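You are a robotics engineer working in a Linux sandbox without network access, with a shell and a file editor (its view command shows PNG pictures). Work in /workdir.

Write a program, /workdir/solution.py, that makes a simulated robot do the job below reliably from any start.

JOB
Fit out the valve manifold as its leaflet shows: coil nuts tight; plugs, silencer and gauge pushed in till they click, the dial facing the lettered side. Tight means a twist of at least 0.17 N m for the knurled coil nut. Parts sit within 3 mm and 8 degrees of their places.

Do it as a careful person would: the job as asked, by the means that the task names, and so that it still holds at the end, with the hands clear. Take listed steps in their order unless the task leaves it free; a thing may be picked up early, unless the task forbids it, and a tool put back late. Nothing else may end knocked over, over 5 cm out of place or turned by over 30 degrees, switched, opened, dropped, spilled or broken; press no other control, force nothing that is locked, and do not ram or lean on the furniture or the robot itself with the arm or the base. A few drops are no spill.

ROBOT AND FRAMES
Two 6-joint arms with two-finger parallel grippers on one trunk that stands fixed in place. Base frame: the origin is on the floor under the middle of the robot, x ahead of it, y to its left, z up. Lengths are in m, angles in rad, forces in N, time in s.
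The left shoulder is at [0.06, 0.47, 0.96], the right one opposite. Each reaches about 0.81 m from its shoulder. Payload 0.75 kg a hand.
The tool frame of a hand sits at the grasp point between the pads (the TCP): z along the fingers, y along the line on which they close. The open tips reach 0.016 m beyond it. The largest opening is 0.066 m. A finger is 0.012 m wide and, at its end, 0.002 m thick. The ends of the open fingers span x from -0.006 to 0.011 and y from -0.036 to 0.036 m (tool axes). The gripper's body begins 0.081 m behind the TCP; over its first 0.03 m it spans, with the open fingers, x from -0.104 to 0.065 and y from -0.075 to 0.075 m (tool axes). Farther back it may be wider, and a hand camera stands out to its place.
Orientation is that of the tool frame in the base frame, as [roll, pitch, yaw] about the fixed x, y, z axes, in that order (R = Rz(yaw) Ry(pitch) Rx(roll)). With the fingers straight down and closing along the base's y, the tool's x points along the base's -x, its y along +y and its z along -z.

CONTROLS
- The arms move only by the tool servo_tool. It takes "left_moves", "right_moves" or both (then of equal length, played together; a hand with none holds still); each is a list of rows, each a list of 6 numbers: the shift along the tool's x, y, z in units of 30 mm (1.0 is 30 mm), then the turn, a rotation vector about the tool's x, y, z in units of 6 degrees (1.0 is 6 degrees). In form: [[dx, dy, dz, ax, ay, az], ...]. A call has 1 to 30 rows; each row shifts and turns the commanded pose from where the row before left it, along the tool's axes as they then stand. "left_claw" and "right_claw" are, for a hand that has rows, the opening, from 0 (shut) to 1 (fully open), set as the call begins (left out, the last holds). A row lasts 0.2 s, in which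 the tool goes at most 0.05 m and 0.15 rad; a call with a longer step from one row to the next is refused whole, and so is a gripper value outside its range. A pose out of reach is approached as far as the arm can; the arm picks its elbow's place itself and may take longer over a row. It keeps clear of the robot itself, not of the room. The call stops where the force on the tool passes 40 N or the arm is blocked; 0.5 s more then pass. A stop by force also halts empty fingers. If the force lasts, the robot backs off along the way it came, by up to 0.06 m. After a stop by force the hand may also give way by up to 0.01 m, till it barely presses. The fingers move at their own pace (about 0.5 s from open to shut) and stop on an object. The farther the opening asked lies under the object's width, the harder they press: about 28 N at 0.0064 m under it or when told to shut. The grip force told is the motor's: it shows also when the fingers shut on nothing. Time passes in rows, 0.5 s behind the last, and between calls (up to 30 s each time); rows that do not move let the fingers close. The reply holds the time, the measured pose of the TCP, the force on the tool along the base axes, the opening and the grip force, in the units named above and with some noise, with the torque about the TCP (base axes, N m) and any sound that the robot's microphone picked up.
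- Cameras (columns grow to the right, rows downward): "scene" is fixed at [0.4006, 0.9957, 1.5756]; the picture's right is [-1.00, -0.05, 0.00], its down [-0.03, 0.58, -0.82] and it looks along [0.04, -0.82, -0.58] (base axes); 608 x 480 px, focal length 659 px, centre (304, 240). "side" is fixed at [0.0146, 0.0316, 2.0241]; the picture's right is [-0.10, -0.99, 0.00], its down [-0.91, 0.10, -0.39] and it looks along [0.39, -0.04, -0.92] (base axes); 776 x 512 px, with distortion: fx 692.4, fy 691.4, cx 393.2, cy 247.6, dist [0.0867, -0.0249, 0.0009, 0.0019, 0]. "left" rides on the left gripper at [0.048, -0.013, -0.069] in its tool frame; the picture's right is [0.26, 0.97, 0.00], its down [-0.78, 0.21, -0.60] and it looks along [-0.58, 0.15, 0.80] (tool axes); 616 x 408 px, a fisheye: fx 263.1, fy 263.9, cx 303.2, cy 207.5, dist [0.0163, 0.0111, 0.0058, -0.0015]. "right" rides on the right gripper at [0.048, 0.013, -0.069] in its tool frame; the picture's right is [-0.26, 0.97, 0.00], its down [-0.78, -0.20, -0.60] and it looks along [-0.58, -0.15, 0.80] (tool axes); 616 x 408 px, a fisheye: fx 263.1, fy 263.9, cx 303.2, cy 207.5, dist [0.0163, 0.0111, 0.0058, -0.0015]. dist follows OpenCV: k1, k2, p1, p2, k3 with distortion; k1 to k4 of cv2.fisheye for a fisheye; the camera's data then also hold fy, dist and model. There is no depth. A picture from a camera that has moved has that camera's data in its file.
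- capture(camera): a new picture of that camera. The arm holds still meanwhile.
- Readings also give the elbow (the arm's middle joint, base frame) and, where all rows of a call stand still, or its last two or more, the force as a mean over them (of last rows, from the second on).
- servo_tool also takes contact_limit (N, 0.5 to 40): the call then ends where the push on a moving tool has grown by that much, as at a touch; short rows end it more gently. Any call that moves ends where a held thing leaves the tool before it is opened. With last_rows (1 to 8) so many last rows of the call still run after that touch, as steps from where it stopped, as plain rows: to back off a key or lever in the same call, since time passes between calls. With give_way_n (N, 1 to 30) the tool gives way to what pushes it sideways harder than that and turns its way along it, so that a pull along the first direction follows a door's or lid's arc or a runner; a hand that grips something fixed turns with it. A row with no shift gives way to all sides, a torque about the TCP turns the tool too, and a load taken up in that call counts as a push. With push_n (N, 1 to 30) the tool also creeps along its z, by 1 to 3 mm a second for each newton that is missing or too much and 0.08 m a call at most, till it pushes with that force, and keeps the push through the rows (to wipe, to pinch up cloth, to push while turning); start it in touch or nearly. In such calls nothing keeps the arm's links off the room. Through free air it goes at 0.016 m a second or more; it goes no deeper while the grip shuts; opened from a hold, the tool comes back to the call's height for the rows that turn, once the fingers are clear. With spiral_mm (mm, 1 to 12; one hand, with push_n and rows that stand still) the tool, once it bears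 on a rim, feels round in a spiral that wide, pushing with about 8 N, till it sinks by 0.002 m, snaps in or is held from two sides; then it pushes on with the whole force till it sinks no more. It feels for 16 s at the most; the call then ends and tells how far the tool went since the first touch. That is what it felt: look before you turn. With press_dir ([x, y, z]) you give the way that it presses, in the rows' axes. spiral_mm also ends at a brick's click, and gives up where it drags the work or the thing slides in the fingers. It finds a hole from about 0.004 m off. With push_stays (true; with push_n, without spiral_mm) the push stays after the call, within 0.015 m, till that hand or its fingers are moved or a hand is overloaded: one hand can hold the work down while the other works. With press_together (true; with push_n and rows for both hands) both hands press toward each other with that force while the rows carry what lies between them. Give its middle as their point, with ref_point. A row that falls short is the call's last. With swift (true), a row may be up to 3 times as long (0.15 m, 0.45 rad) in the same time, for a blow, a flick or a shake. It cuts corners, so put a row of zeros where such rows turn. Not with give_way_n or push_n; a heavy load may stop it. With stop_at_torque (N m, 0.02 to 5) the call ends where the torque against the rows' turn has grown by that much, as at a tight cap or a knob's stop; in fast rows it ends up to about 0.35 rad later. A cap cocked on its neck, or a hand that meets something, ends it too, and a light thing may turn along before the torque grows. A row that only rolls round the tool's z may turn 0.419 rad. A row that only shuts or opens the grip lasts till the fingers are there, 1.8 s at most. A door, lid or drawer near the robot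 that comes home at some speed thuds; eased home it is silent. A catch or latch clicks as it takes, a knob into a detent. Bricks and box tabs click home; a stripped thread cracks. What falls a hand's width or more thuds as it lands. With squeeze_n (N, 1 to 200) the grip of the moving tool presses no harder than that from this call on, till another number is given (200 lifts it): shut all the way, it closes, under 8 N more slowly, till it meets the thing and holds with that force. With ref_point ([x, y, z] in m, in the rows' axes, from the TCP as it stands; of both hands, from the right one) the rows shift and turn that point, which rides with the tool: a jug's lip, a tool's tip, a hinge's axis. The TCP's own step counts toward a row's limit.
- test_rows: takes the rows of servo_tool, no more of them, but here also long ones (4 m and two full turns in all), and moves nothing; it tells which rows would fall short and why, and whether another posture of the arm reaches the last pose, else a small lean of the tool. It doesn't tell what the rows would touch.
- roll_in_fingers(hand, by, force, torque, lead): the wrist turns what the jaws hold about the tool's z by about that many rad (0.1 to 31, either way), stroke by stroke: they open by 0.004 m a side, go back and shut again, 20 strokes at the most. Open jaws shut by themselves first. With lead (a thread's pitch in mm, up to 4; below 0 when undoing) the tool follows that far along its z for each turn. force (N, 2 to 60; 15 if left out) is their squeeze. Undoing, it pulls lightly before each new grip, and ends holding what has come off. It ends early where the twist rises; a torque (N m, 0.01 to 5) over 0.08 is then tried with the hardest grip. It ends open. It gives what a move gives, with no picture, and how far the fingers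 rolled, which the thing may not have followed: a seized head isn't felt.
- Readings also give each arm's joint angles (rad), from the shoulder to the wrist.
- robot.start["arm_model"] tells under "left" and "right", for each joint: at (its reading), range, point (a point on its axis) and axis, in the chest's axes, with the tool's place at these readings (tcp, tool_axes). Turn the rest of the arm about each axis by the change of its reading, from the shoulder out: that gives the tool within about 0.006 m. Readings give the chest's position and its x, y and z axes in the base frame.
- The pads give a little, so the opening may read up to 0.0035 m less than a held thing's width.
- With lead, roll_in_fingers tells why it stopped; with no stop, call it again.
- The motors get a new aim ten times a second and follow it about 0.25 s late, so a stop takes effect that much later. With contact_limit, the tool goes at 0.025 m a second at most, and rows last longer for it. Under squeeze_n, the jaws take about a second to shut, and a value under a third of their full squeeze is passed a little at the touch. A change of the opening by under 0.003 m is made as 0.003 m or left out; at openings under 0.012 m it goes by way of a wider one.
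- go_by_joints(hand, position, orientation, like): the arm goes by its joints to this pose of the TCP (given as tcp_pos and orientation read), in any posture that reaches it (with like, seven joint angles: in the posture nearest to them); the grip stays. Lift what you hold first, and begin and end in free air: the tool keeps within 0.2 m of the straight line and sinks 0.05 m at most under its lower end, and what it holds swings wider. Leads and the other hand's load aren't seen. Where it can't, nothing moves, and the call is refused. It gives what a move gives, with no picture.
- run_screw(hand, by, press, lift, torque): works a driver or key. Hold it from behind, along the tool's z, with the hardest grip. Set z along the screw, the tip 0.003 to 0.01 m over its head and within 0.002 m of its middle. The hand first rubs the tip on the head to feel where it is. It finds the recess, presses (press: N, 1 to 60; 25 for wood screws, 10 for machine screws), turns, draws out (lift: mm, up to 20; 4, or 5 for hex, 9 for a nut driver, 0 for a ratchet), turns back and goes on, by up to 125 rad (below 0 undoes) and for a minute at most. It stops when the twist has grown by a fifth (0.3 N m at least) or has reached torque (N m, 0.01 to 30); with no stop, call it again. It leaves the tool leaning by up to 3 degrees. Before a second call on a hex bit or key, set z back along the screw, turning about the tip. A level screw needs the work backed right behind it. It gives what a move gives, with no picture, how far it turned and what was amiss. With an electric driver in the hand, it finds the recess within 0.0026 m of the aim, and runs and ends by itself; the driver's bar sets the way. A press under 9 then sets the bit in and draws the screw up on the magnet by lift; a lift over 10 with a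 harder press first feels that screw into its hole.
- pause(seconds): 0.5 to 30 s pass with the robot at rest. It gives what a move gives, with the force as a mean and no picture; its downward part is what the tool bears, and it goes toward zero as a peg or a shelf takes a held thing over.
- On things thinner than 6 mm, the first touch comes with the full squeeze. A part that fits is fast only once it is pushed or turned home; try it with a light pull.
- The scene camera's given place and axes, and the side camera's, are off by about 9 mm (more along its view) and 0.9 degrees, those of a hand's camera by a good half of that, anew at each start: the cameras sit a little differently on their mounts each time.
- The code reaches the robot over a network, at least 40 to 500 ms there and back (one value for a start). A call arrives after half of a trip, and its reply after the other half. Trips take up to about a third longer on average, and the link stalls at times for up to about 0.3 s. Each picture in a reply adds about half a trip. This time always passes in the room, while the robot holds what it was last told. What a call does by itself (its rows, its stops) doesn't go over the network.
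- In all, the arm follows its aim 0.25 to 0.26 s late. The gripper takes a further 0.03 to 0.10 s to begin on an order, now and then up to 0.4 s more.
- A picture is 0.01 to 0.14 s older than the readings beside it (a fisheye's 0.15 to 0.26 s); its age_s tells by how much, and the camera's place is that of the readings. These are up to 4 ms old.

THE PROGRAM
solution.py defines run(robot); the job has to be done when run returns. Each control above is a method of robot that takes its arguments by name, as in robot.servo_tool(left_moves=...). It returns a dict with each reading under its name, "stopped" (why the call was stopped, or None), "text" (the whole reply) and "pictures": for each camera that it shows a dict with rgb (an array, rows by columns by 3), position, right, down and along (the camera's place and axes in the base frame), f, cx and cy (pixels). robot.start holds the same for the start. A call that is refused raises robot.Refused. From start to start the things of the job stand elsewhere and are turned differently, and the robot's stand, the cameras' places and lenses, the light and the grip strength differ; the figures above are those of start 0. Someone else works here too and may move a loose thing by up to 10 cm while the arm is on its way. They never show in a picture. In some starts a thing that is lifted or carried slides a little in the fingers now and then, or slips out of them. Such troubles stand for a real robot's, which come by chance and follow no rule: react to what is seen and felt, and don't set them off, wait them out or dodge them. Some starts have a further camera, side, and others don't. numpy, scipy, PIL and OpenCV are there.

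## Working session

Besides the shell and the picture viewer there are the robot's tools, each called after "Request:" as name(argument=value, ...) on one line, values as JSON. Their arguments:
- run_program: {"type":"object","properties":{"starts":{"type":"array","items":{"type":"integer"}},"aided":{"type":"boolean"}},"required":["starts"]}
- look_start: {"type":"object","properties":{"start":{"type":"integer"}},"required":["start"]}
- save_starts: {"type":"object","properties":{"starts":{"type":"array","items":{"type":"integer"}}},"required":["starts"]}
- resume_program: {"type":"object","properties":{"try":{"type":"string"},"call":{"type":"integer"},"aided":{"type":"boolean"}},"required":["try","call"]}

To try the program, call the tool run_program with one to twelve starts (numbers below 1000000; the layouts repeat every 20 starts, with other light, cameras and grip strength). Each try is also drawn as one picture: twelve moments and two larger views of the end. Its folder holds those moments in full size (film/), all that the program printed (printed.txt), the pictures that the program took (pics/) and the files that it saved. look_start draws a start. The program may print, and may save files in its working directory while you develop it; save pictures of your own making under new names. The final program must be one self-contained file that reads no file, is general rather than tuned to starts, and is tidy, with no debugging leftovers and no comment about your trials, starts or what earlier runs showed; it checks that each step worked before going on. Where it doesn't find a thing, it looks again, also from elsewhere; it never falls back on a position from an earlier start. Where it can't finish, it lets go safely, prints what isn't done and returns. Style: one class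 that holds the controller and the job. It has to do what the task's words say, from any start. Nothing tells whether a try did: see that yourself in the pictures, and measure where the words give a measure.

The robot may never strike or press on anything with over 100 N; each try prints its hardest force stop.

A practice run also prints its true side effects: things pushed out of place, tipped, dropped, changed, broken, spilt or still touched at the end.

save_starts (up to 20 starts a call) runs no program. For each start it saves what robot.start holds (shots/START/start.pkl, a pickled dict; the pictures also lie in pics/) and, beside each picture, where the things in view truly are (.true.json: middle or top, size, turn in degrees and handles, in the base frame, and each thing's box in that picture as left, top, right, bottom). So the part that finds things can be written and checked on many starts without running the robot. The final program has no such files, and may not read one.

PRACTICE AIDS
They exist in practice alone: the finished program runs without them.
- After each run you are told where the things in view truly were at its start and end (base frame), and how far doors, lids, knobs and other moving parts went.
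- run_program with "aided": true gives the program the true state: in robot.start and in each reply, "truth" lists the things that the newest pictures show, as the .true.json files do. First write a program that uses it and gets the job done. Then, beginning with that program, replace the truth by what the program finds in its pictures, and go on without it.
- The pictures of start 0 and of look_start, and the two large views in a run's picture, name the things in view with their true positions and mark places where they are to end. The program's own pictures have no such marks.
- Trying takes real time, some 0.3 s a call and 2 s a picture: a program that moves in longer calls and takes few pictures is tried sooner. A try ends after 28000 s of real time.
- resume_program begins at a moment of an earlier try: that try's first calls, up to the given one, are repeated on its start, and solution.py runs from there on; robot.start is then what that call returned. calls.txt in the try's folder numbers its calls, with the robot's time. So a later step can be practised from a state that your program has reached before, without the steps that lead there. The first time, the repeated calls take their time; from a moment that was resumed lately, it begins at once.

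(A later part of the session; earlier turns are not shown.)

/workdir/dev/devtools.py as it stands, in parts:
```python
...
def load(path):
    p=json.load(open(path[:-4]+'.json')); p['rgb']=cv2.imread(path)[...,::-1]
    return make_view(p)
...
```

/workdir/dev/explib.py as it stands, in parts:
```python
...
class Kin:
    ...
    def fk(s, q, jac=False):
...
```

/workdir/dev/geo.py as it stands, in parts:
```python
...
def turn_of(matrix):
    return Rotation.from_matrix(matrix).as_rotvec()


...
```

```bash
cd /workdir/dev; cat devtools.py armerr.py armerr2.py explib.py mont.py
```

```text
from core import *
import json, pickle
np.set_printoptions(precision=2,suppress=True,linewidth=170)
def load(path):
    p=json.load(open(path[:-4]+'.json')); p['rgb']=cv2.imread(path)[...,::-1]
    return make_view(p)
COL=[(255,255,0),(0,255,0),(0,255,255),(255,255,255),(255,0,255),(0,128,255)]
def draw(view,seens,sc=3,gain=1.0,rot=True,crop=None):
    im=cv2.resize(np.clip(view.rgb[...,::-1]*gain,0,255).astype(np.uint8),None,fx=sc,fy=sc,interpolation=cv2.INTER_CUBIC)
    for s in seens:
        for p,t in zip(s.pixels,s.tints):
            q=(p+0.5)*sc-0.5
            cv2.circle(im,(int(round(q[0]*16)),int(round(q[1]*16))),14,COL[t],-1,cv2.LINE_AA,4)
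    if crop is not None:
        P=np.vstack([s.pixels for s in seens]); a=np.maximum(P.min(0)-crop,0); b=np.minimum(P.max(0)+crop,view.size)
        im=im[int(a[1]*sc):int(b[1]*sc),int(a[0]*sc):int(b[0]*sc)]
    return cv2.rotate(im,cv2.ROTATE_180) if rot and view.model=='fisheye' else im
def tile(ims,out,cols=2):
    H=max(i.shape[0] for i in ims);W=max(i.shape[1] for i in ims)
    ims=[cv2.copyMakeBorder(i,0,H-i.shape[0],0,W-i.shape[1],0) for i in ims]
    while len(ims)%cols: ims.append(ims[0]*0)
    cv2.imwrite(out,np.vstack([np.hstack(ims[i:i+cols]) for i in range(0,len(ims),cols)]))
def bundle(make,par,views,poses,free,reaches=(6,4,3,2,2),covers=None,verbose=True,posesig=None,extra=None):
    """joint fit of shape parameters and poses (object in camera frame)"""
    par=dict(par); poses=list(poses); p0=list(poses)
    for reach in reaches:
        sh=make(par); n=len(free); N=n+6*len(views); H=np.zeros((N,N)); g=np.zeros(N); rs=[]
        E0=np.vstack([s.edges for s in sh]); dE=[]
        for k in free:
            for eps in (1e-3,-1e-3):
                E=np.vstack([s.edges for s in make({**par,k:par[k]+eps})])
                if len(E)==len(E0): break
            dE.append((E[:,:3]-E0[:,:3])/eps)
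        from scipy.spatial import cKDTree
        tr=cKDTree(E0[:,:3])
        for i,(v,T) in enumerate(zip(views,poses)):
            s=outline(v,sh,T,covers[i] if covers else ()); off,w=match_edges(v,s,reach); idx=tr.query(s.points)[1]
            w=w*np.clip(1-(off/(reach+0.5))**2,0,1)**2/(1+(off/1.0)**2)
            J=np.zeros((len(off),N))
            for j in range(n): J[:,j]=np.sum((project(v,apply(T,s.points+dE[j][idx]*0.01))-s.pixels)*s.normals,1)/0.01
            for j in range(6):
                d=np.zeros(6);d[j]=1e-5
                J[:,n+6*i+j]=np.sum((project(v,apply(T@nudge(d),s.points))-s.pixels)*s.normals,1)/1e-5
            H+=J.T@(J*w[:,None]); g+=J.T@(w*off); rs.append((np.sqrt((w*off**2).sum()/w.sum()),np.mean((w>0.1)&(abs(off)<1))))
            if posesig is not None:
                sl=slice(n+6*i,n+6*i+6); W=np.diag(1/np.array(posesig)**2); H[sl,sl]+=W; g[sl]-=W@step_of(inverse(p0[i])@T)
        H[np.arange(n),np.arange(n)]+=0.5
        d=np.linalg.solve(H+1e-3*np.eye(N),g)
        for j,k in enumerate(free): par[k]+=d[j]
        poses=[T@nudge(d[n+6*i:n+6*i+6]) for i,T in enumerate(poses)]
    if verbose: print(np.array(rs).T); print({k:round(float(par[k]),2) for k in free})
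    return par,poses
from devtools import *
from explib import Kin, J6
from scipy.optimize import least_squares
import time
def tcp(r,h): return frame(r[h+'_tcp_pos'],Rotation.from_euler('xyz',r[h+'_orientation']).as_matrix())
def shots(L,h):
    out=[]
    for i,(n,kw,o,*_) in enumerate(L):
        if n=='capture' and kw['camera']==h:
            r=[x[2] for x in L[:i] if h+'_tcp_pos' in x[2]][-1]; out.append((make_view(o['pictures'][h]),r))
    return out
def calib(v,r,h):
    M=inverse(inverse(tcp(r,h))@v.pose)
    return locate(v,finger_shape(r[h+'_gripper_width']),M,spread(5,0.4),radius=30,variants=[frame([0,0,d*MM])@M for d in range(-18,19,4)],tries=3)
if __name__=='__main__':
    L=pickle.load(open('../runs/004_start6/log.pkl','rb'));h='right';S=shots(L,h)
    c=calib(*S[0],h); print(c.support,np.sqrt(np.diag(c.covariance))*1e3)
    k=Kin(L[0][2]['arm_model'][h],np.array([0,0,.96])); W=frame([.55,-.03,.748]); sh=manifold_shape(); corr=np.eye(4); data=[]
    for v,r in S[:-2]:
        t=time.time(); G=c.pose@corr@inverse(tcp(r,h))@W
        f=locate(v,sh,G,spread(20,5),moved(finger_shape(r[h+'_gripper_width']),c.pose),radius=40,variants=[frame(axes=turn([0,0,a*DEG]))@G for a in(-6,-3,0,3,6)],tries=3)
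        true=W@inverse(f.pose)@c.pose; corr=inverse(true)@tcp(r,h)
        q=k.ik(tcp(r,h)[:3,3],tcp(r,h)[:3,:3],np.array(r[h+'_joint angles'])[J6])[0]; qt=k.ik(true[:3,3],true[:3,:3],q)[0]
        print('%.2f %4d %.1fs'%(f.support,f.count,time.time()-t),(true[:3,3]-tcp(r,h)[:3,3])*1e3,np.degrees(turn_of(true[:3,:3]@tcp(r,h)[:3,:3].T)),q,np.round((qt-q)*1e3))
from armerr import *
out={}
for run in ('006_start2','006_start9'):
    L=pickle.load(open(f'../runs/{run}/log.pkl','rb'))
    for h in('left','right'):
        S=shots(L,h); c=calib(*S[0],h); print(run,h,c.support)
        k=Kin(L[0][2]['arm_model'][h],np.array([0,0,.96])); W=frame([.55,-.03,.748]); sh=manifold_shape(); D=[]; sup=[]
        for v,r in S:
            f=find_manifold(v,tcp(r,h)@inverse(c.pose),sh,moved(finger_shape(r[h+'_gripper_width']),c.pose))
            sup.append(0 if f is None else f.support)
            if f is None: continue
            true=W@inverse(f.pose)@c.pose
            q=k.ik(tcp(r,h)[:3,3],tcp(r,h)[:3,:3],np.array(r[h+'_joint angles'])[J6])[0]
            D.append((q,tcp(r,h),true,v.pose,f.support))
        print(np.round(sup,2)); out[run,h]=(k,D)
pickle.dump(out,open('armerr.pkl','wb'))
for s in range(20):
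    d=pickle.load(open(f'../shots/{s}/start.pkl','rb')); o=[]
    for c in('scene','side'):
        v=make_view(d['pictures'][c]); f=find_manifold(v,v.pose,sh)
        o.append('none' if f is None else '%.2f %s %.0f'%(f.support,np.round((v.pose@f.pose)[:3,3]*1e3-[550,-30,748]),heading(v.pose@f.pose)/DEG))
    print(s,o)
import numpy as np, pickle, cv2, time
from scipy.spatial.transform import Rotation as Rot
np.set_printoptions(precision=4, suppress=True, linewidth=160)
DOWN = np.diag([-1.0, 1.0, -1.0])
def rz(a): return Rot.from_euler('z', a).as_matrix()
def ry(a): return Rot.from_euler('y', a).as_matrix()
def rx(a): return Rot.from_euler('x', a).as_matrix()
def rv(v): return Rot.from_rotvec(v).as_matrix()
def lg(R): return Rot.from_matrix(R).as_rotvec()
J6 = [0, 1, 3, 4, 5, 6]
class Kin:
    def __init__(s, m, chest):
        s.q0 = np.array(m['at'])[J6]; s.pt = np.array(m['point'])[J6] + chest
        a = np.array(m['axis'])[J6]; s.ax = a / np.linalg.norm(a, axis=1)[:, None]
        s.p0 = np.array(m['tcp']) + chest; s.R0 = Rot.from_matrix(np.array(m['tool_axes']).T).as_matrix()
        s.rng = np.array(m['range'])[J6]
    def fk(s, q, jac=False):
        R = np.eye(3); t = np.zeros(3); A = []; P = []
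        for i in range(6):
            A.append(R @ s.ax[i]); P.append(R @ s.pt[i] + t)
            Ri = rv(s.ax[i] * (q[i] - s.q0[i]))
            t = t + R @ (s.pt[i] - Ri @ s.pt[i]); R = R @ Ri
        p = R @ s.p0 + t; R = R @ s.R0
        if not jac: return p, R
        A = np.array(A)
        return p, R, np.vstack([np.cross(A, p - np.array(P)).T, A.T])
    def ik(s, p, R, q):
        q = np.array(q, float)
        for k in range(60):
            a, B, J = s.fk(q, True)
            e = np.r_[p - a, lg(R @ B.T)]
            if np.abs(e).max() < 1e-7: break
            d = np.linalg.solve(J.T @ J + 1e-6 * np.eye(6), J.T @ e)
            q += d * min(1, 0.3 / np.abs(d).max()); q[2] = max(q[2], 0.21)
        return q, np.abs(e).max()
class X:
    def __init__(s, robot):
        s.r = robot; s.last = robot.start; s.log = [('start', {}, robot.start, None)]
        am = robot.start['arm_model']
        s.k = {h: Kin(am[h], np.array([0, 0, 0.96])) for h in ('left', 'right')}
        s.qc = {h: s.q(h) for h in s.k}
    def q(s, h):
        return s.k[h].ik(*s.pose(h), np.array(s.last[h + '_joint angles'])[J6])[0]
    def call(s, name, **kw):
        try:
            o = getattr(s.r, name)(**kw)
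        except s.r.Refused as e:
            print('REFUSED', name, e); return None
        s.log.append((name, kw, o, dict(s.qc)))
        if 'left_tcp_pos' in o: s.last = o
        return o
    def pose(s, h):
        return np.array(s.last[h + '_tcp_pos']), Rot.from_euler('xyz', s.last[h + '_orientation']).as_matrix()
    def path(s, h, poses, **kw):
        p0, R0 = s.k[h].fk(s.qc[h]); rows = []
        for p, R in poses:
            rows.append([float(v) for v in np.r_[R0.T @ (p - p0) / 0.03, lg(R0.T @ R) / np.radians(6)]]); p0, R0 = p, R
            s.qc[h], e = s.k[h].ik(p, R, s.qc[h])
            if e > 1e-4: print('unreachable', p)
        while rows:
            o = s.call('servo_tool', **{h + '_moves': rows[:30]}, **kw); rows = rows[30:]
        return o
    def go(s, h, p, R, step=0.03, ang=0.12, quiet=False, **kw):
        p = np.array(p, float); p0, R0 = s.k[h].fk(s.qc[h]); w = lg(R0.T @ R)
        n = int(max(1, np.ceil(np.linalg.norm(p - p0) / step), np.ceil(np.linalg.norm(w) / ang)))
        o = s.path(h, [(p0 + (p - p0) * i / n, R0 @ rv(w * i / n)) for i in range(1, n + 1)], **kw)
        q, Q = s.pose(h)
        if not quiet: print(h, 't', s.last['time'], 'err', (q - p) * 1000, np.degrees(lg(Q @ R.T)), 'F', s.last[h + '_wrist_force'], s.last['stopped'])
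        return o
    def goq(s, h, q, n=1, **kw):
        q0 = s.qc[h].copy()
        return s.path(h, [s.k[h].fk(q0 + (q - q0) * i / n) for i in range(1, n + 1)], **kw)
    def shot(s, cam):
        return s.call('capture', camera=cam)
    def save(s):
        pickle.dump(s.log, open('log.pkl', 'wb'))
def lean(yaw, tilt): return rz(yaw) @ ry(-tilt) @ DOWN
import cv2,numpy as np,sys
def m(names,out,sc=1.5,cols=2,crop=None):
    ims=[]
    for n in names:
        im=cv2.imread(n)
        if crop: im=im[crop[1]:crop[3],crop[0]:crop[2]]
        im=cv2.resize(cv2.rotate(im,cv2.ROTATE_180) if ('left' in n or 'right' in n) else im,None,fx=sc,fy=sc,interpolation=cv2.INTER_CUBIC)
        cv2.putText(im,n.split('/')[-1],(5,20),0,0.6,(0,255,255),2); ims.append(im)
    H=max(i.shape[0] for i in ims);W=max(i.shape[1] for i in ims)
    ims=[cv2.copyMakeBorder(i,0,H-i.shape[0],0,W-i.shape[1],0) for i in ims]
    while len(ims)%cols: ims.append(ims[0]*0)
    cv2.imwrite(out,np.vstack([np.hstack(ims[i:i+cols]) for i in range(0,len(ims),cols)]))
if __name__=='__main__':
    m(sys.argv[4:],sys.argv[1],float(sys.argv[2]),int(sys.argv[3]))
```

```bash
cd /workdir/dev; cat > a3.py <<'E'
from armerr import *
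out=pickle.load(open('armerr.pkl','rb'))
for key,(k,D) in out.items():
    print(key,len(D))
    for q,T,true,cam,sup in D:
        print(q,(true[:3,3]-T[:3,3])*1e3,np.degrees(turn_of(true[:3,:3]@T[:3,:3].T)),T[:3,3]*1e3)
print(k.pt,k.ax,k.q0,k.p0,k.rng)
E
python3 a3.py; ls ../runs/005_start16/pics; cat e3.py
```

```text
('006_start2', 'left') 23
[0.7288 0.6476 1.1167 0.0438 1.3425 0.0754] [ 0.2303  0.5938 -0.9034] [ 2.1978 -1.5124 -7.0998] [449.7 110.7 906.2]
[ 0.844   0.5683  1.3108 -0.1037  1.0913  0.3903] [-0.8648 -0.6138 -1.1892] [ 3.2671 -1.9967 -6.9191] [427.2  84.7 893.9]
[ 0.7717  0.2904  1.6727  0.1793  0.6288 -0.3268] [-2.3741 -0.5398 -2.6134] [ 3.8182 -4.007  -6.5785] [421.9  88.6 947.2]
[ 0.4494  0.6348  1.0051  0.2388  1.3211 -1.0072] [-1.835   1.0473 -0.792 ] [ 2.5482 -2.9055 -6.6661] [545.8 184.7 954.6]
[0.7946 0.5034 1.2624 0.1387 1.307  0.2865] [-1.0768  0.4636 -2.5255] [ 1.7763 -2.4457 -6.9609] [395.1  90.7 938.5]
[0.8276 0.639  1.1468 0.1069 1.3355 0.3592] [ 0.0727  0.7539 -2.1734] [ 1.6563 -1.9229 -7.1465] [399.5  70.  902.7]
[ 0.6311  0.523   1.2707  0.168   1.3276 -0.1254] [-0.1878  1.6052 -0.9374] [ 1.67   -1.8136 -7.2398] [443.6 149.5 926.8]
[ 0.6231  0.6281  1.176   0.4079  1.3507 -0.7476] [-0.3476  0.5278 -0.9674] [ 1.1595 -2.5473 -6.9031] [435.1 105.1 914.3]
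[ 0.7352  0.3546  1.5751 -0.0516  0.7258 -0.4009] [-1.5899 -0.6981 -0.7666] [ 4.4003 -3.0093 -6.7534] [460.9 116.6 938.9]
[ 0.5117  0.6353  1.0138  0.173   1.3291 -0.9849] [-0.1704  0.6463 -1.2683] [ 2.3962 -2.0991 -6.9934] [530.  167.6 948.5]
[ 0.8719  0.4859  1.419  -0.0053  1.1517  0.0504] [ 0.5477  1.5681 -1.0841] [ 2.1632 -1.5728 -7.4666] [378.1  93.  900.1]
[ 0.5821  0.9418  0.5781  0.2565  1.5379 -0.4686] [-0.1466  0.2106 -1.7336] [ 1.7718 -2.4631 -6.65  ] [528.1 101.2 911.1]
[ 0.6101  0.921   0.6261  0.0301  1.5355 -1.0045] [-0.4721  0.4903  0.1299] [ 2.4915 -1.5471 -6.8271] [537.3 128.8 901.9]
[ 0.5766  0.9199  0.5463 -0.0002  1.6283 -1.4156] [0.276  0.4867 0.297 ] [ 2.273  -1.0694 -6.7027] [548.3 152.3 926.2]
[ 0.644   0.8099  0.8751  0.0767  1.3798 -1.0147] [ 0.7364  0.472  -0.7141] [ 2.2885 -1.5333 -7.1288] [508.2 114.5 891. ]
[ 0.6443  0.6877  1.0941 -0.0299  1.2426 -0.5424] [1.1029 1.0692 0.499 ] [ 2.8233 -1.0638 -7.3235] [505.7 142.1 892.9]
[ 0.6793  0.69    0.9785  0.1274  1.3313 -0.8554] [ 1.0284  0.6058 -1.2665] [ 2.4167 -1.947  -6.9776] [483.2  96.4 928.1]
[ 0.7353  0.6258  1.0983  0.0387  1.38   -0.0476] [-0.0508  0.318  -0.8429] [ 2.182  -1.501  -7.0875] [446.6 110.1 923. ]
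[ 0.9395  0.8753  0.5995 -0.1082  1.4278  0.5783] [ 0.1774 -0.6591 -0.9863] [ 3.4163 -2.1268 -6.3671] [439.9 -13.3 942.4]
[ 0.8503  0.5591  1.2544  0.02    1.248  -0.0623] [ 0.9425  1.3308 -1.2374] [ 2.1362 -1.6784 -7.2747] [398.2  79.  911.6]
[0.7754 0.9193 0.6151 0.0329 1.4084 0.4144] [ 0.8536  0.175  -1.2847] [ 2.6843 -1.8262 -6.675 ] [494.   35.6 909.8]
[ 0.6888  0.5353  1.3146  0.0081  1.2233 -0.3426] [0.2637 1.6404 0.3068] [ 2.3254 -1.1419 -7.3407] [450.  146.9 905.8]
[ 0.9861  0.7214  0.9251 -0.2169  1.4923  0.6328] [-0.3108 -0.8206  0.2265] [ 3.1112 -0.9168 -6.6282] [395.5  40.9 928.2]
('006_start2', 'right') 24
[0.6757 0.4217 1.3351 0.0864 1.2469 0.0502] [ 0.0351 -3.2373 -0.2998] [-1.4464  0.3113  3.9672] [ 439.6 -144.8  956.8]
[ 0.7917  0.3204  1.5727 -0.1971  1.1465 -0.2028] [ 0.9619 -4.2526  0.3184] [-2.2882  0.7877  3.6279] [ 406.5 -169.8  935.7]
[ 0.7125  0.7923  0.8657 -0.2018  1.3573 -0.3756] [ 0.2308 -3.7262  0.161 ] [-1.9794  0.8868  3.2915] [ 524.3 -120.5  908. ]
[ 0.6485  0.7393  0.8638 -0.152   1.5344 -0.6269] [-0.0015 -3.7657  1.2515] [-1.7487  1.3324  3.5611] [ 514.1 -163.7  934.5]
[ 0.4833  0.2867  1.773   0.4076  0.7881 -0.6362] [-2.6078 -1.4173 -1.0135] [-1.4737 -0.5397  3.9198] [ 450.2 -201.8  909.2]
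[ 0.4289  0.6313  1.041   0.2934  1.4539 -0.6994] [-0.3021 -2.7532  1.7339] [-0.8248  0.2194  4.2378] [ 515.9 -198.4  945.4]
[ 0.5552  0.7012  1.0154  0.0459  1.2391 -0.6898] [-0.1569 -2.9499  0.0508] [-1.8231  0.3538  3.7935] [ 542.2 -160.6  911.2]
[ 0.5777  0.5123  1.3554  0.237   1.2831 -0.8384] [-1.2654 -3.5766  1.4095] [-0.8338  0.4004  4.126 ] [ 442.2 -167.1  910. ]
[ 0.4004  0.6036  1.0321  0.1761  1.5293 -1.0332] [-0.704  -3.3122  1.4676] [-0.7342  0.4957  3.9837] [ 519.9 -237.3  957.2]
[ 0.5346  0.7647  0.826  -0.0377  1.3895 -1.4979] [ 1.3277 -2.8502  0.4876] [-1.6161  1.0424  3.8169] [ 565.1 -179.4  932.3]
[ 0.4207  0.4588  1.4822  0.1967  1.0864 -1.0632] [-1.6505 -3.3016  0.6824] [-1.2446  0.2493  4.0414] [ 493.1 -238.3  898.9]
[ 0.5772  0.9038  0.598   0.3083  1.4343 -1.3056] [ 0.1775 -3.2891  0.0132] [-1.217  -0.4058  3.8486] [540.  -85.7 933.3]
[ 0.7754  0.7188  0.9566 -0.1195  1.4439 -0.2355] [ 0.7833 -4.6987  0.5508] [-1.4968  0.9679  3.635 ] [ 466.  -105.1  917. ]
[ 0.7371  0.2707  1.809  -0.3341  0.8548 -0.1552] [ 0.5931 -4.1528 -0.1488] [-2.6966  0.599   3.1902] [ 422.5 -207.6  898.9]
[ 0.7666  0.476   1.3123 -0.0447  1.0754  0.4187] [ 0.2363 -2.8475 -0.2183] [-2.0541  0.5442  3.4883] [ 453.1 -102.3  942.8]
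[ 0.4426  0.8112  0.6718  0.2002  1.7583 -0.7472] [-1.1011 -2.9103  2.1403] [-0.6488  0.4527  3.867 ] [ 528.7 -204.6  954.9]
[ 0.6175  0.7965  0.8756  0.0797  1.3585 -1.0438] [ 0.1295 -3.5074  0.1959] [-1.3451  0.4005  3.9376] [ 521.2 -123.3  899. ]
[ 0.4799  0.8656  0.6283  0.3206  1.5489 -1.3471] [-0.239  -3.151   0.2138] [-0.8903 -0.1317  4.0128] [ 549.9 -144.   943.6]
[ 0.6062  0.4684  1.3274  0.2516  1.2321 -0.7063] [-0.5895 -3.2391  0.9193] [-1.0946  0.0496  4.1148] [ 448.3 -143.7  941.3]
[ 0.7114  0.5175  1.2147  0.1268  1.4954 -0.1143] [ 0.649  -3.826   0.7738] [-0.6735  0.8122  4.0564] [ 406.7 -137.9  945.7]
[ 0.4693  0.7238  1.0241  0.3185  1.1805 -1.4879] [ 0.1969 -2.1995  0.2807] [-1.3446 -0.3678  4.0593] [ 553.3 -154.9  906.5]
[ 0.5556  0.5865  1.3038 -0.0067  1.1212 -0.9794] [-0.3967 -3.6037  0.9113] [-1.8502  0.5981  3.9334] [ 507.8 -193.3  884.7]
[ 0.4825  0.7073  0.8387 -0.0214  1.5267 -0.9138] [-1.2316 -2.6925  1.8233] [-1.5698  0.6876  3.5305] [ 552.6 -216.7  957.6]
[ 0.9309  0.5815  1.201  -0.0205  1.3119  0.4322] [ 1.207  -4.6921  1.5088] [-1.4624  0.7522  3.9576] [372.1 -57.4 915.5]
('006_start9', 'left') 22
[0.7294 0.6549 1.1096 0.049  1.3435 0.079 ] [-1.8536  2.3953  3.4004] [-0.898   0.918   0.4876] [449.6 108.9 904.5]
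[ 0.7687  0.2895  1.6804  0.1901  0.6249 -0.3345] [0.1067 2.4874 2.5823] [-0.7753  0.8097  0.3994] [421.1  89.9 945.3]
[ 0.4504  0.6425  0.9954  0.2436  1.3265 -1.0069] [0.055  2.1704 2.9846] [-0.8983  0.2854  0.1363] [545.8 183.  953.5]
[0.7897 0.498  1.2724 0.1435 1.3026 0.281 ] [-0.9579  0.9721  2.495 ] [-1.1083  0.5774  0.266 ] [395.1  92.8 938.3]
[0.8232 0.6445 1.1365 0.1158 1.3434 0.355 ] [-0.8732  0.6068  2.5429] [-1.2327  0.8039  0.4101] [400.4  69.7 903. ]
[ 0.6328  0.5253  1.278   0.1709  1.3233 -0.1271] [-0.6847  0.4997  3.4112] [-1.0572  0.8565  0.2019] [441.7 149.1 923.6]
[ 0.6216  0.6271  1.1819  0.4116  1.3476 -0.748 ] [2.0405 1.9785 3.7992] [-1.2584  1.0993  0.0192] [434.5 105.7 913.3]
[ 0.7306  0.3562  1.5816 -0.0386  0.7179 -0.4148] [-0.7152  2.293   2.1616] [-0.7162  0.8063  0.6193] [460.8 117.5 936.2]
[ 0.5101  0.6366  1.0232  0.1815  1.3209 -0.9901] [-0.5635  1.6859  1.4838] [-1.3219  0.2252 -0.0167] [529.2 167.3 945.2]
[ 0.8705  0.4888  1.4194 -0.0007  1.152   0.0513] [-0.1555  1.4519  2.261 ] [-1.0789  1.1023  0.2737] [377.6  93.2 898.5]
[ 0.5812  0.9605  0.5452  0.2631  1.5578 -0.4634] [0.7644 1.4018 3.6418] [-1.0453  0.8581 -0.1438] [528.3 100.1 910.4]
[ 0.6088  0.9223  0.6329  0.0357  1.5321 -1.0062] [-0.3593  0.9651  2.5932] [-0.9608  0.6708  0.033 ] [536.4 129.  899.1]
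[ 0.5774  0.9191  0.5575  0.005   1.6169 -1.4193] [0.3595 1.4913 2.2385] [-1.0383  0.6393 -0.0504] [547.7 150.9 923.3]
[ 0.6417  0.8221  0.8573  0.085   1.3945 -1.0181] [0.7304 1.3529 3.2167] [-0.8269  0.841   0.0484] [508.2 114.1 889.5]
[ 0.6423  0.6909  1.0931 -0.0225  1.2466 -0.5468] [-0.1768  1.4783  2.1933] [-0.9696  0.7304  0.1511] [504.8 142.4 891.3]
[ 0.6774  0.7002  0.9654  0.135   1.3378 -0.8606] [0.906  1.4777 3.0299] [-0.8549  0.914   0.0851] [483.9  95.3 926.6]
[ 0.7339  0.6316  1.0993  0.0437  1.3783 -0.0489] [-0.4959  0.8712  2.8683] [-1.1731  0.8765  0.1646] [446.2 110.  919.7]
[ 0.9349  0.8961  0.5656 -0.1002  1.4391  0.5784] [0.1537 1.8504 3.2334] [-0.9419  1.3097 -0.2486] [442.5 -14.9 940.6]
[ 0.8503  0.5526  1.2629  0.0255  1.2441 -0.0641] [0.5539 1.5164 2.3582] [-1.1334  1.0867  0.3012] [396.5  79.3 912.4]
[0.7772 0.9319 0.5979 0.0376 1.4117 0.4157] [0.9265 1.1857 3.0421] [-1.1486  1.102  -0.2259] [493.8  32.8 907.8]
[ 0.6861  0.5431  1.3051  0.0152  1.2303 -0.3466] [-0.5723  1.0712  3.0319] [-0.9123  0.9152  0.3703] [450.5 146.4 904.6]
[ 0.9839  0.7215  0.9258 -0.2128  1.4874  0.6287] [-1.6837 -0.1203  1.7992] [-0.806   0.9571  0.2905] [396.1  40.5 927.7]
('006_start9', 'right') 25
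[ 0.6741  0.3249  1.5027 -0.0223  1.255   0.2122] [-0.8544  0.3693  0.3877] [-1.7658 -0.8253  2.745 ] [ 417.6 -189.8  949.8]
[0.671  0.4234 1.3342 0.0874 1.2451 0.0499] [-1.2256  0.2123 -0.1702] [-1.6531 -1.1374  2.6293] [ 441.6 -146.1  956.3]
[ 0.7854  0.3191  1.5693 -0.1903  1.1496 -0.2144] [0.6899 1.4471 1.8599] [-1.6279 -0.7209  2.7023] [ 407.9 -170.9  937. ]
[ 0.7105  0.799   0.8534 -0.1945  1.367  -0.3766] [-0.9329  0.8406  1.2801] [-1.7727 -0.9761  2.3558] [ 524.6 -120.2  907.6]
[ 0.6475  0.7349  0.8674 -0.1441  1.5312 -0.6265] [-0.7573  0.4221  1.2983] [-1.6923 -0.6363  2.4058] [ 513.6 -162.9  935.6]
[ 0.4828  0.289   1.7707  0.4122  0.7901 -0.6363] [-2.7778  1.8896 -0.7754] [-1.8703 -1.2301  3.3573] [ 450.5 -201.2  909. ]
[ 0.4303  0.6274  1.0523  0.2992  1.4441 -0.6952] [-1.2687 -0.3388 -0.2717] [-1.6035 -0.9863  2.7452] [ 514.8 -197.   944.4]
[ 0.5537  0.7066  1.0035  0.053   1.2486 -0.6922] [-1.8405  0.0668  0.9983] [-1.92   -1.0369  2.5839] [ 542.7 -159.8  911.8]
[ 0.5775  0.5152  1.3589  0.2402  1.2825 -0.8388] [-0.4901 -0.3601  0.0186] [-1.3524 -0.9636  3.1673] [ 441.3 -167.2  907.7]
[ 0.3981  0.6027  1.0406  0.1849  1.5245 -1.0341] [-1.3637 -0.615   0.5734] [-1.6835 -0.7745  2.6639] [ 519.1 -237.1  955.4]
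[ 0.537   0.7676  0.8204 -0.0387  1.3956 -1.4907] [ 0.367  -0.0155  1.1841] [-2.0582 -0.2728  2.3893] [ 564.5 -178.4  932.3]
[ 0.4194  0.4628  1.4747  0.202   1.0947 -1.0625] [-1.2614 -0.4616  0.4102] [-2.0046 -0.987   3.3528] [ 493.5 -237.7  899.2]
[ 0.5736  0.8942  0.6196  0.3155  1.4273 -1.3122] [-1.4887 -0.2959 -0.7781] [-1.7173 -1.3977  2.4214] [539.1 -87.4 932.6]
[ 0.7765  0.7188  0.9565 -0.1173  1.4433 -0.2386] [-0.0489  0.3834  0.8694] [-1.3705 -0.7137  2.6447] [ 465.5 -104.2  917. ]
[ 0.7322  0.2688  1.8131 -0.3261  0.8543 -0.158 ] [0.1689 2.4266 2.1827] [-2.0493 -0.6817  2.9443] [ 422.1 -209.4  898.1]
[ 0.7615  0.4764  1.3123 -0.0349  1.0746  0.4141] [-0.483   1.0401  0.8847] [-1.7706 -1.1139  2.7516] [ 454.  -103.   942.6]
[ 0.4387  0.8121  0.6746  0.2103  1.7571 -0.7463] [-1.4363 -0.2982  0.378 ] [-1.594  -0.7645  2.3021] [ 528.8 -204.8  954. ]
[ 0.6131  0.7952  0.8778  0.0882  1.3595 -1.0509] [-0.9068 -0.3826  0.1274] [-1.6377 -1.0219  2.6496] [ 521.4 -124.3  899.2]
[ 0.4725  0.8725  0.6148  0.3312  1.5615 -1.3464] [-0.786  -0.0648 -1.1889] [-1.7264 -1.1086  2.4498] [ 551.1 -146.   944.3]
[ 0.6018  0.472   1.3216  0.2611  1.2376 -0.7137] [-0.3073  0.2524 -0.3281] [-1.5093 -1.139   3.0016] [ 449.2 -143.6  941.6]
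[ 0.7106  0.5175  1.2155  0.1321  1.4932 -0.115 ] [ 0.021  -0.4126  0.2104] [-1.1245 -0.7489  2.6301] [ 406.6 -137.2  945.5]
[ 0.4728  0.7197  1.0343  0.3157  1.1755 -1.4812] [-1.5111  0.3977 -0.6848] [-2.0134 -1.147   2.8181] [ 551.5 -154.3  905.5]
[ 0.5544  0.5849  1.3094 -0.0026  1.1146 -0.977 ] [-0.2723  0.4419  1.1108] [-1.9681 -0.8184  3.0823] [ 507.7 -193.3  884. ]
[ 0.4794  0.7054  0.8477 -0.0182  1.5208 -0.9108] [-2.2364  0.0209  1.9407] [-1.9371 -0.9568  2.4018] [ 552.7 -217.9  955.9]
[ 0.9295  0.5725  1.2153 -0.0158  1.3046  0.4296] [-0.1386  0.1241  1.212 ] [-0.9035 -0.9851  2.9419] [370.9 -58.8 915.9]
[[ 0.06   -0.47    0.9119]
 [ 0.06   -0.47    0.96  ]
 [ 0.1294 -0.3482  1.2318]
 [ 0.2269 -0.1772  1.2673]
 [ 0.2756 -0.0917  1.285 ]
 [ 0.275  -0.0928  1.1802]] [[ 0.      0.      1.    ]
 [-0.8688  0.4952  0.    ]
 [-0.8688  0.4952  0.    ]
 [ 0.4874  0.855   0.1772]
 [-0.8688  0.4952  0.    ]
 [-0.0063 -0.011  -0.9999]] [1.0528 0.2803 1.1123 0.     1.7617 1.0509] [ 0.2745 -0.0939  1.0853] [[-3.0543  3.0543]
 [-1.8151  1.2217]
 [ 0.0349  3.1067]
 [-3.0543  3.0543]
 [-1.8326  2.1991]
 [-3.0543  3.0543]]
000_left.json
000_left.png
000_right.json
000_right.png
000_scene.json
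000_scene.png
000_side.json
000_side.png
005_left.json
005_left.png
006_right.json
006_right.png
008_left.json
008_left.png
009_right.json
009_right.png
012_left.json
012_left.png
013_right.json
013_right.png
015_left.json
015_left.png
016_right.json
016_right.png
019_left.json
019_left.png
020_right.json
020_right.png
022_left.json
022_left.png
023_right.json
023_right.png
029_right.json
029_right.png
031_right.json
031_right.png
034_right.json
034_right.png
038_left.json
038_left.png
040_left.json
040_left.png
043_left.json
043_left.png
045_left.json
045_left.png
048_left.json
048_left.png
050_left.json
050_left.png
053_left.json
053_left.png
055_left.json
055_left.png
057_left.json
057_left.png
060_left.json
060_left.png
063_left.json
063_left.png
066_right.json
066_right.png
069_right.json
069_right.png
071_right.json
071_right.png
074_right.json
074_right.png
077_right.json
077_right.png
079_right.json
079_right.png
081_right.json
081_right.png
084_right.json
084_right.png
def run(robot):
    x = X(robot); D = np.radians
    x.go('left', [0.42, 0.30, 1.0], lean(D(-10), D(45)))
    x.go('right', [0.42, -0.30, 1.08], lean(D(10), D(50)))
    for c in (1, .8, .6, .4, .2, 0):
        x.call('servo_tool', left_moves=[[0]*6]*4, right_moves=[[0]*6]*4, left_claw=c, right_claw=c)
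        print(x.last['left_gripper_width'], x.last['right_gripper_width'])
        x.shot('left'); x.shot('right')
    x.go('right', [0.40, -0.2, 0.95], DOWN, right_claw=1)
    x.go('left', [0.40, 0.03, 0.93], DOWN, left_claw=0.5)
    x.go('right', [0.42, -0.06, 0.93], lean(D(70), D(55))); x.shot('right')
    x.go('left', [0.40, 0.03, 0.93], rz(D(-80)) @ DOWN); x.shot('right')
    x.go('left', [0.40, 0.03, 0.93], rz(D(80)) @ DOWN); x.shot('right')
    x.go('right', [0.42, -0.2, 0.95], DOWN)
    h = 'left'
    for p, yaw, t in [([0.53, 0.19, 0.85], 0, 5), ([0.53, 0.2, 0.81], -10, 25), ([0.54, 0.25, 0.82], -60, 20), ([0.55, 0.29, 0.82], -100, 20), ([0.54, 0.17, 0.83], -60, 20), ([0.54, 0.25, 0.83], 40, 10),
                      ([0.48, 0.2, 0.85], 0, 0), ([0.47, 0.2, 0.79], 0, 0), ([0.46, 0.2, 0.79], 0, 35), ([0.5, 0.2, 0.81], -40, -10), ([0.5, 0.12, 0.86], -50, 20)]:
        x.go(h, p, lean(D(yaw), D(t)), left_claw=1); x.shot(h)
    x.go(h, [0.4, 0.3, 0.95], DOWN)
    h = 'right'
    for p, yaw, t in [([0.53, -0.25, 0.87], 0, 0), ([0.56, -0.22, 0.85], 10, 20), ([0.55, -0.25, 0.83], 50, 35), ([0.58, -0.28, 0.84], 80, 30), ([0.56, -0.29, 0.83], 0, 25), ([0.51, -0.29, 0.81], 0, 10), ([0.5, -0.22, 0.81], 10, 35), ([0.52, -0.22, 0.82], 20, 0)]:
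        x.go(h, p, lean(D(yaw), D(t))); x.shot(h)
    x.go(h, [0.4, -0.3, 0.95], DOWN)
    x.save()
```

View /workdir/start0/pics/000_scene.png

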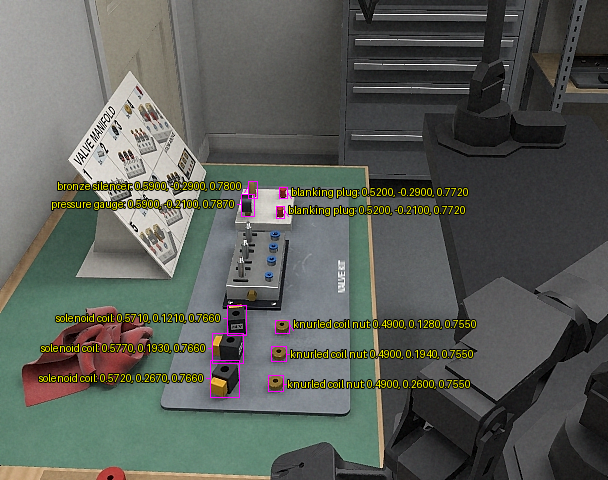

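```bash
cd /workdir/dev; cat > a4.py <<'E'
from armerr import *
out=pickle.load(open('armerr.pkl','rb'))
def design(k,q,T,kind):
    p,R,J=k.fk(q,True); cols=[]
    if 'j' in kind: cols.append(J*0.05)
    if 't' in kind: cols.append(np.block([[R*0.003,np.zeros((3,3))],[np.zeros((3,3)),R*0.02]]))
    if 'w' in kind: # world-frame const
        cols.append(np.diag([.005]*3+[.05]*3))
    if 'b' in kind:
        r=p-k.pt[0]; S=np.array([[0,r[2],-r[1]],[-r[2],0,r[0]],[r[1],-r[0],0]])
        cols.append(np.block([[np.eye(3)*.003,S*.005],[np.zeros((3,3)),np.eye(3)*.005]]))
    if 'g' in kind: cols.append(J*J[2]*0.03)
    if 's' in kind: cols.append(J*q*0.02)
    return np.hstack(cols)
sig=np.r_[[.0007]*3,[.002]*3]
for key,(k,D) in out.items():
    print(key)
    E=[np.r_[true[:3,3]-T[:3,3],turn_of(true[:3,:3]@T[:3,:3].T)] for q,T,true,cam,sup in D]
    for kind in('w','t','j','jt','jtg','jtb','jts','jtgb','jtgbs'):
        A=np.vstack([design(k,d[0],d[1],kind)/sig[:,None] for d in D]); y=np.concatenate([e/sig for e in E])
        x=np.linalg.solve(A.T@A+np.eye(A.shape[1]),A.T@y); r=(y-A@x).reshape(-1,6)*sig
        print('%6s'%kind,r[:,:3].std(0)*1e3,np.degrees(r[:,3:].std(0)),'%.0f'%(np.sum((r/sig)**2)+x@x),np.round(x[:18],2) if kind in('j','jt','jtg') else '')
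E
python3 a4.py
```

```text
('006_start2', 'left')
     w [0.8967 0.726  0.8274] [0.7257 0.7055 0.2804] 2034 
     t [0.9718 0.6706 0.8079] [0.5286 0.9619 0.4377] 3153 
     j [0.8981 0.6955 0.991 ] [0.1596 0.2307 0.1454] 298 [ 0.26  0.12 -0.19 -0.82  0.25 -2.09]
    jt [0.8247 0.6113 0.9844] [0.1349 0.228  0.1226] 253 [ 0.25  0.16 -0.13 -0.75  0.16 -1.83 -0.06  0.03 -0.67 -0.19  0.06  0.73]
   jtg [0.8161 0.5968 0.9321] [0.1366 0.2283 0.1236] 249 [ 0.25  0.29 -0.22 -0.76  0.15 -1.83 -0.04  0.02 -0.78 -0.18  0.06  0.73  0.    0.36 -0.42  0.42  0.66 -0.  ]
   jtb [0.6424 0.4698 0.526 ] [0.1314 0.2134 0.1012] 181 
   jts [0.7331 0.5044 0.9222] [0.1454 0.226  0.1041] 230 
  jtgb [0.6328 0.4818 0.5281] [0.1285 0.2104 0.1006] 178 
 jtgbs [0.6278 0.4299 0.511 ] [0.1323 0.209  0.0846] 169 
('006_start2', 'right')
     w [0.917  0.7225 0.7641] [0.5169 0.4582 0.2635] 1097 
     t [1.5368 0.8091 0.7405] [0.3968 0.5256 0.1951] 1208 
     j [1.0119 0.8056 0.7332] [0.1563 0.1712 0.1363] 277 [-0.04  0.18 -0.37 -0.18  0.7  -1.33]
    jt [0.8101 0.6087 0.7436] [0.1254 0.1703 0.1058] 187 [-0.02  0.12 -0.19 -0.14  0.52 -1.15 -0.07 -0.43 -0.44 -0.03  0.21 -0.46]
   jtg [0.8071 0.6041 0.6968] [0.1248 0.1733 0.1052] 184 [-0.02  0.22 -0.27 -0.15  0.52 -1.14 -0.05 -0.41 -0.51 -0.04  0.21 -0.46  0.    0.27 -0.35  0.22  0.48 -0.  ]
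   jtb [0.4992 0.3672 0.4554] [0.1096 0.1402 0.0976] 115 
   jts [0.5968 0.5249 0.6229] [0.1217 0.1825 0.1136] 167 
  jtgb [0.4937 0.3601 0.4522] [0.1103 0.1375 0.0974] 114 
 jtgbs [0.4956 0.3628 0.4512] [0.1115 0.137  0.0941] 113 
('006_start9', 'left')
     w [0.8831 0.6316 0.5838] [0.1613 0.2484 0.2219] 298 
     t [0.807  0.4766 0.6599] [0.3629 0.5159 0.2925] 1033 
     j [0.7663 0.6401 0.5728] [0.1828 0.1983 0.1238] 210 [-0.2  -0.13  0.07  0.49  0.07 -0.21]
    jt [0.6507 0.5062 0.5316] [0.1288 0.1897 0.1185] 156 [-0.17 -0.1   0.06  0.43 -0.02 -0.14  0.29  0.02 -0.32  0.2   0.12  0.06]
   jtg [0.6513 0.5071 0.5336] [0.1287 0.189  0.1185] 155 [-0.17 -0.13  0.09  0.44 -0.02 -0.14  0.28  0.02 -0.29  0.2   0.12  0.06  0.   -0.1   0.13 -0.02 -0.2   0.  ]
   jtb [0.6406 0.4956 0.4828] [0.1259 0.1884 0.1127] 149 
   jts [0.648  0.5125 0.5414] [0.129  0.1861 0.1169] 153 
  jtgb [0.6361 0.4941 0.4784] [0.1256 0.1849 0.1123] 147 
 jtgbs [0.6389 0.4955 0.4717] [0.125  0.1792 0.1111] 144 
('006_start9', 'right')
     w [0.8067 0.7378 0.886 ] [0.2775 0.2297 0.2936] 514 
     t [0.8041 0.6935 0.9435] [0.4416 0.723  0.3833] 2046 
     j [0.6736 0.5003 0.4698] [0.17   0.1715 0.0937] 178 [ 0.24  0.05 -0.15 -0.62  0.22 -0.61]
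    jt [0.6021 0.3374 0.4802] [0.135  0.1728 0.0974] 147 [ 0.23  0.06 -0.16 -0.62  0.15 -0.53  0.17  0.2  -0.07 -0.11  0.14 -0.21]
   jtg [0.6021 0.3221 0.4663] [0.1234 0.1718 0.0897] 138 [ 0.23  0.13 -0.24 -0.62  0.18 -0.53  0.14  0.18  0.01 -0.09  0.1  -0.21  0.    0.23 -0.36 -0.98 -0.37  0.  ]
   jtb [0.5098 0.3257 0.4126] [0.0972 0.1461 0.0915] 115 
   jts [0.5779 0.3253 0.4784] [0.1215 0.172  0.0872] 135 
  jtgb [0.5202 0.3157 0.4201] [0.0905 0.1479 0.09  ] 112 
 jtgbs [0.4994 0.31   0.4235] [0.0884 0.1487 0.0888] 110 
```

```bash
cd /workdir/dev; P=../runs/005_start16/pics; python3 mont.py /tmp/m1.png 1.6 2 $P/038_left.png $P/040_left.png $P/043_left.png $P/045_left.png $P/048_left.png $P/050_left.png; python3 mont.py /tmp/m2.png 1.6 2 $P/053_left.png $P/055_left.png $P/057_left.png $P/060_left.png $P/063_left.png;  python3 mont.py /tmp/m3.png 1.6 2 $P/066_right.png $P/069_right.png $P/071_right.png $P/074_right.png $P/077_right.png $P/079_right.png $P/081_right.png $P/084_right.png
```

```text
(no output)
```

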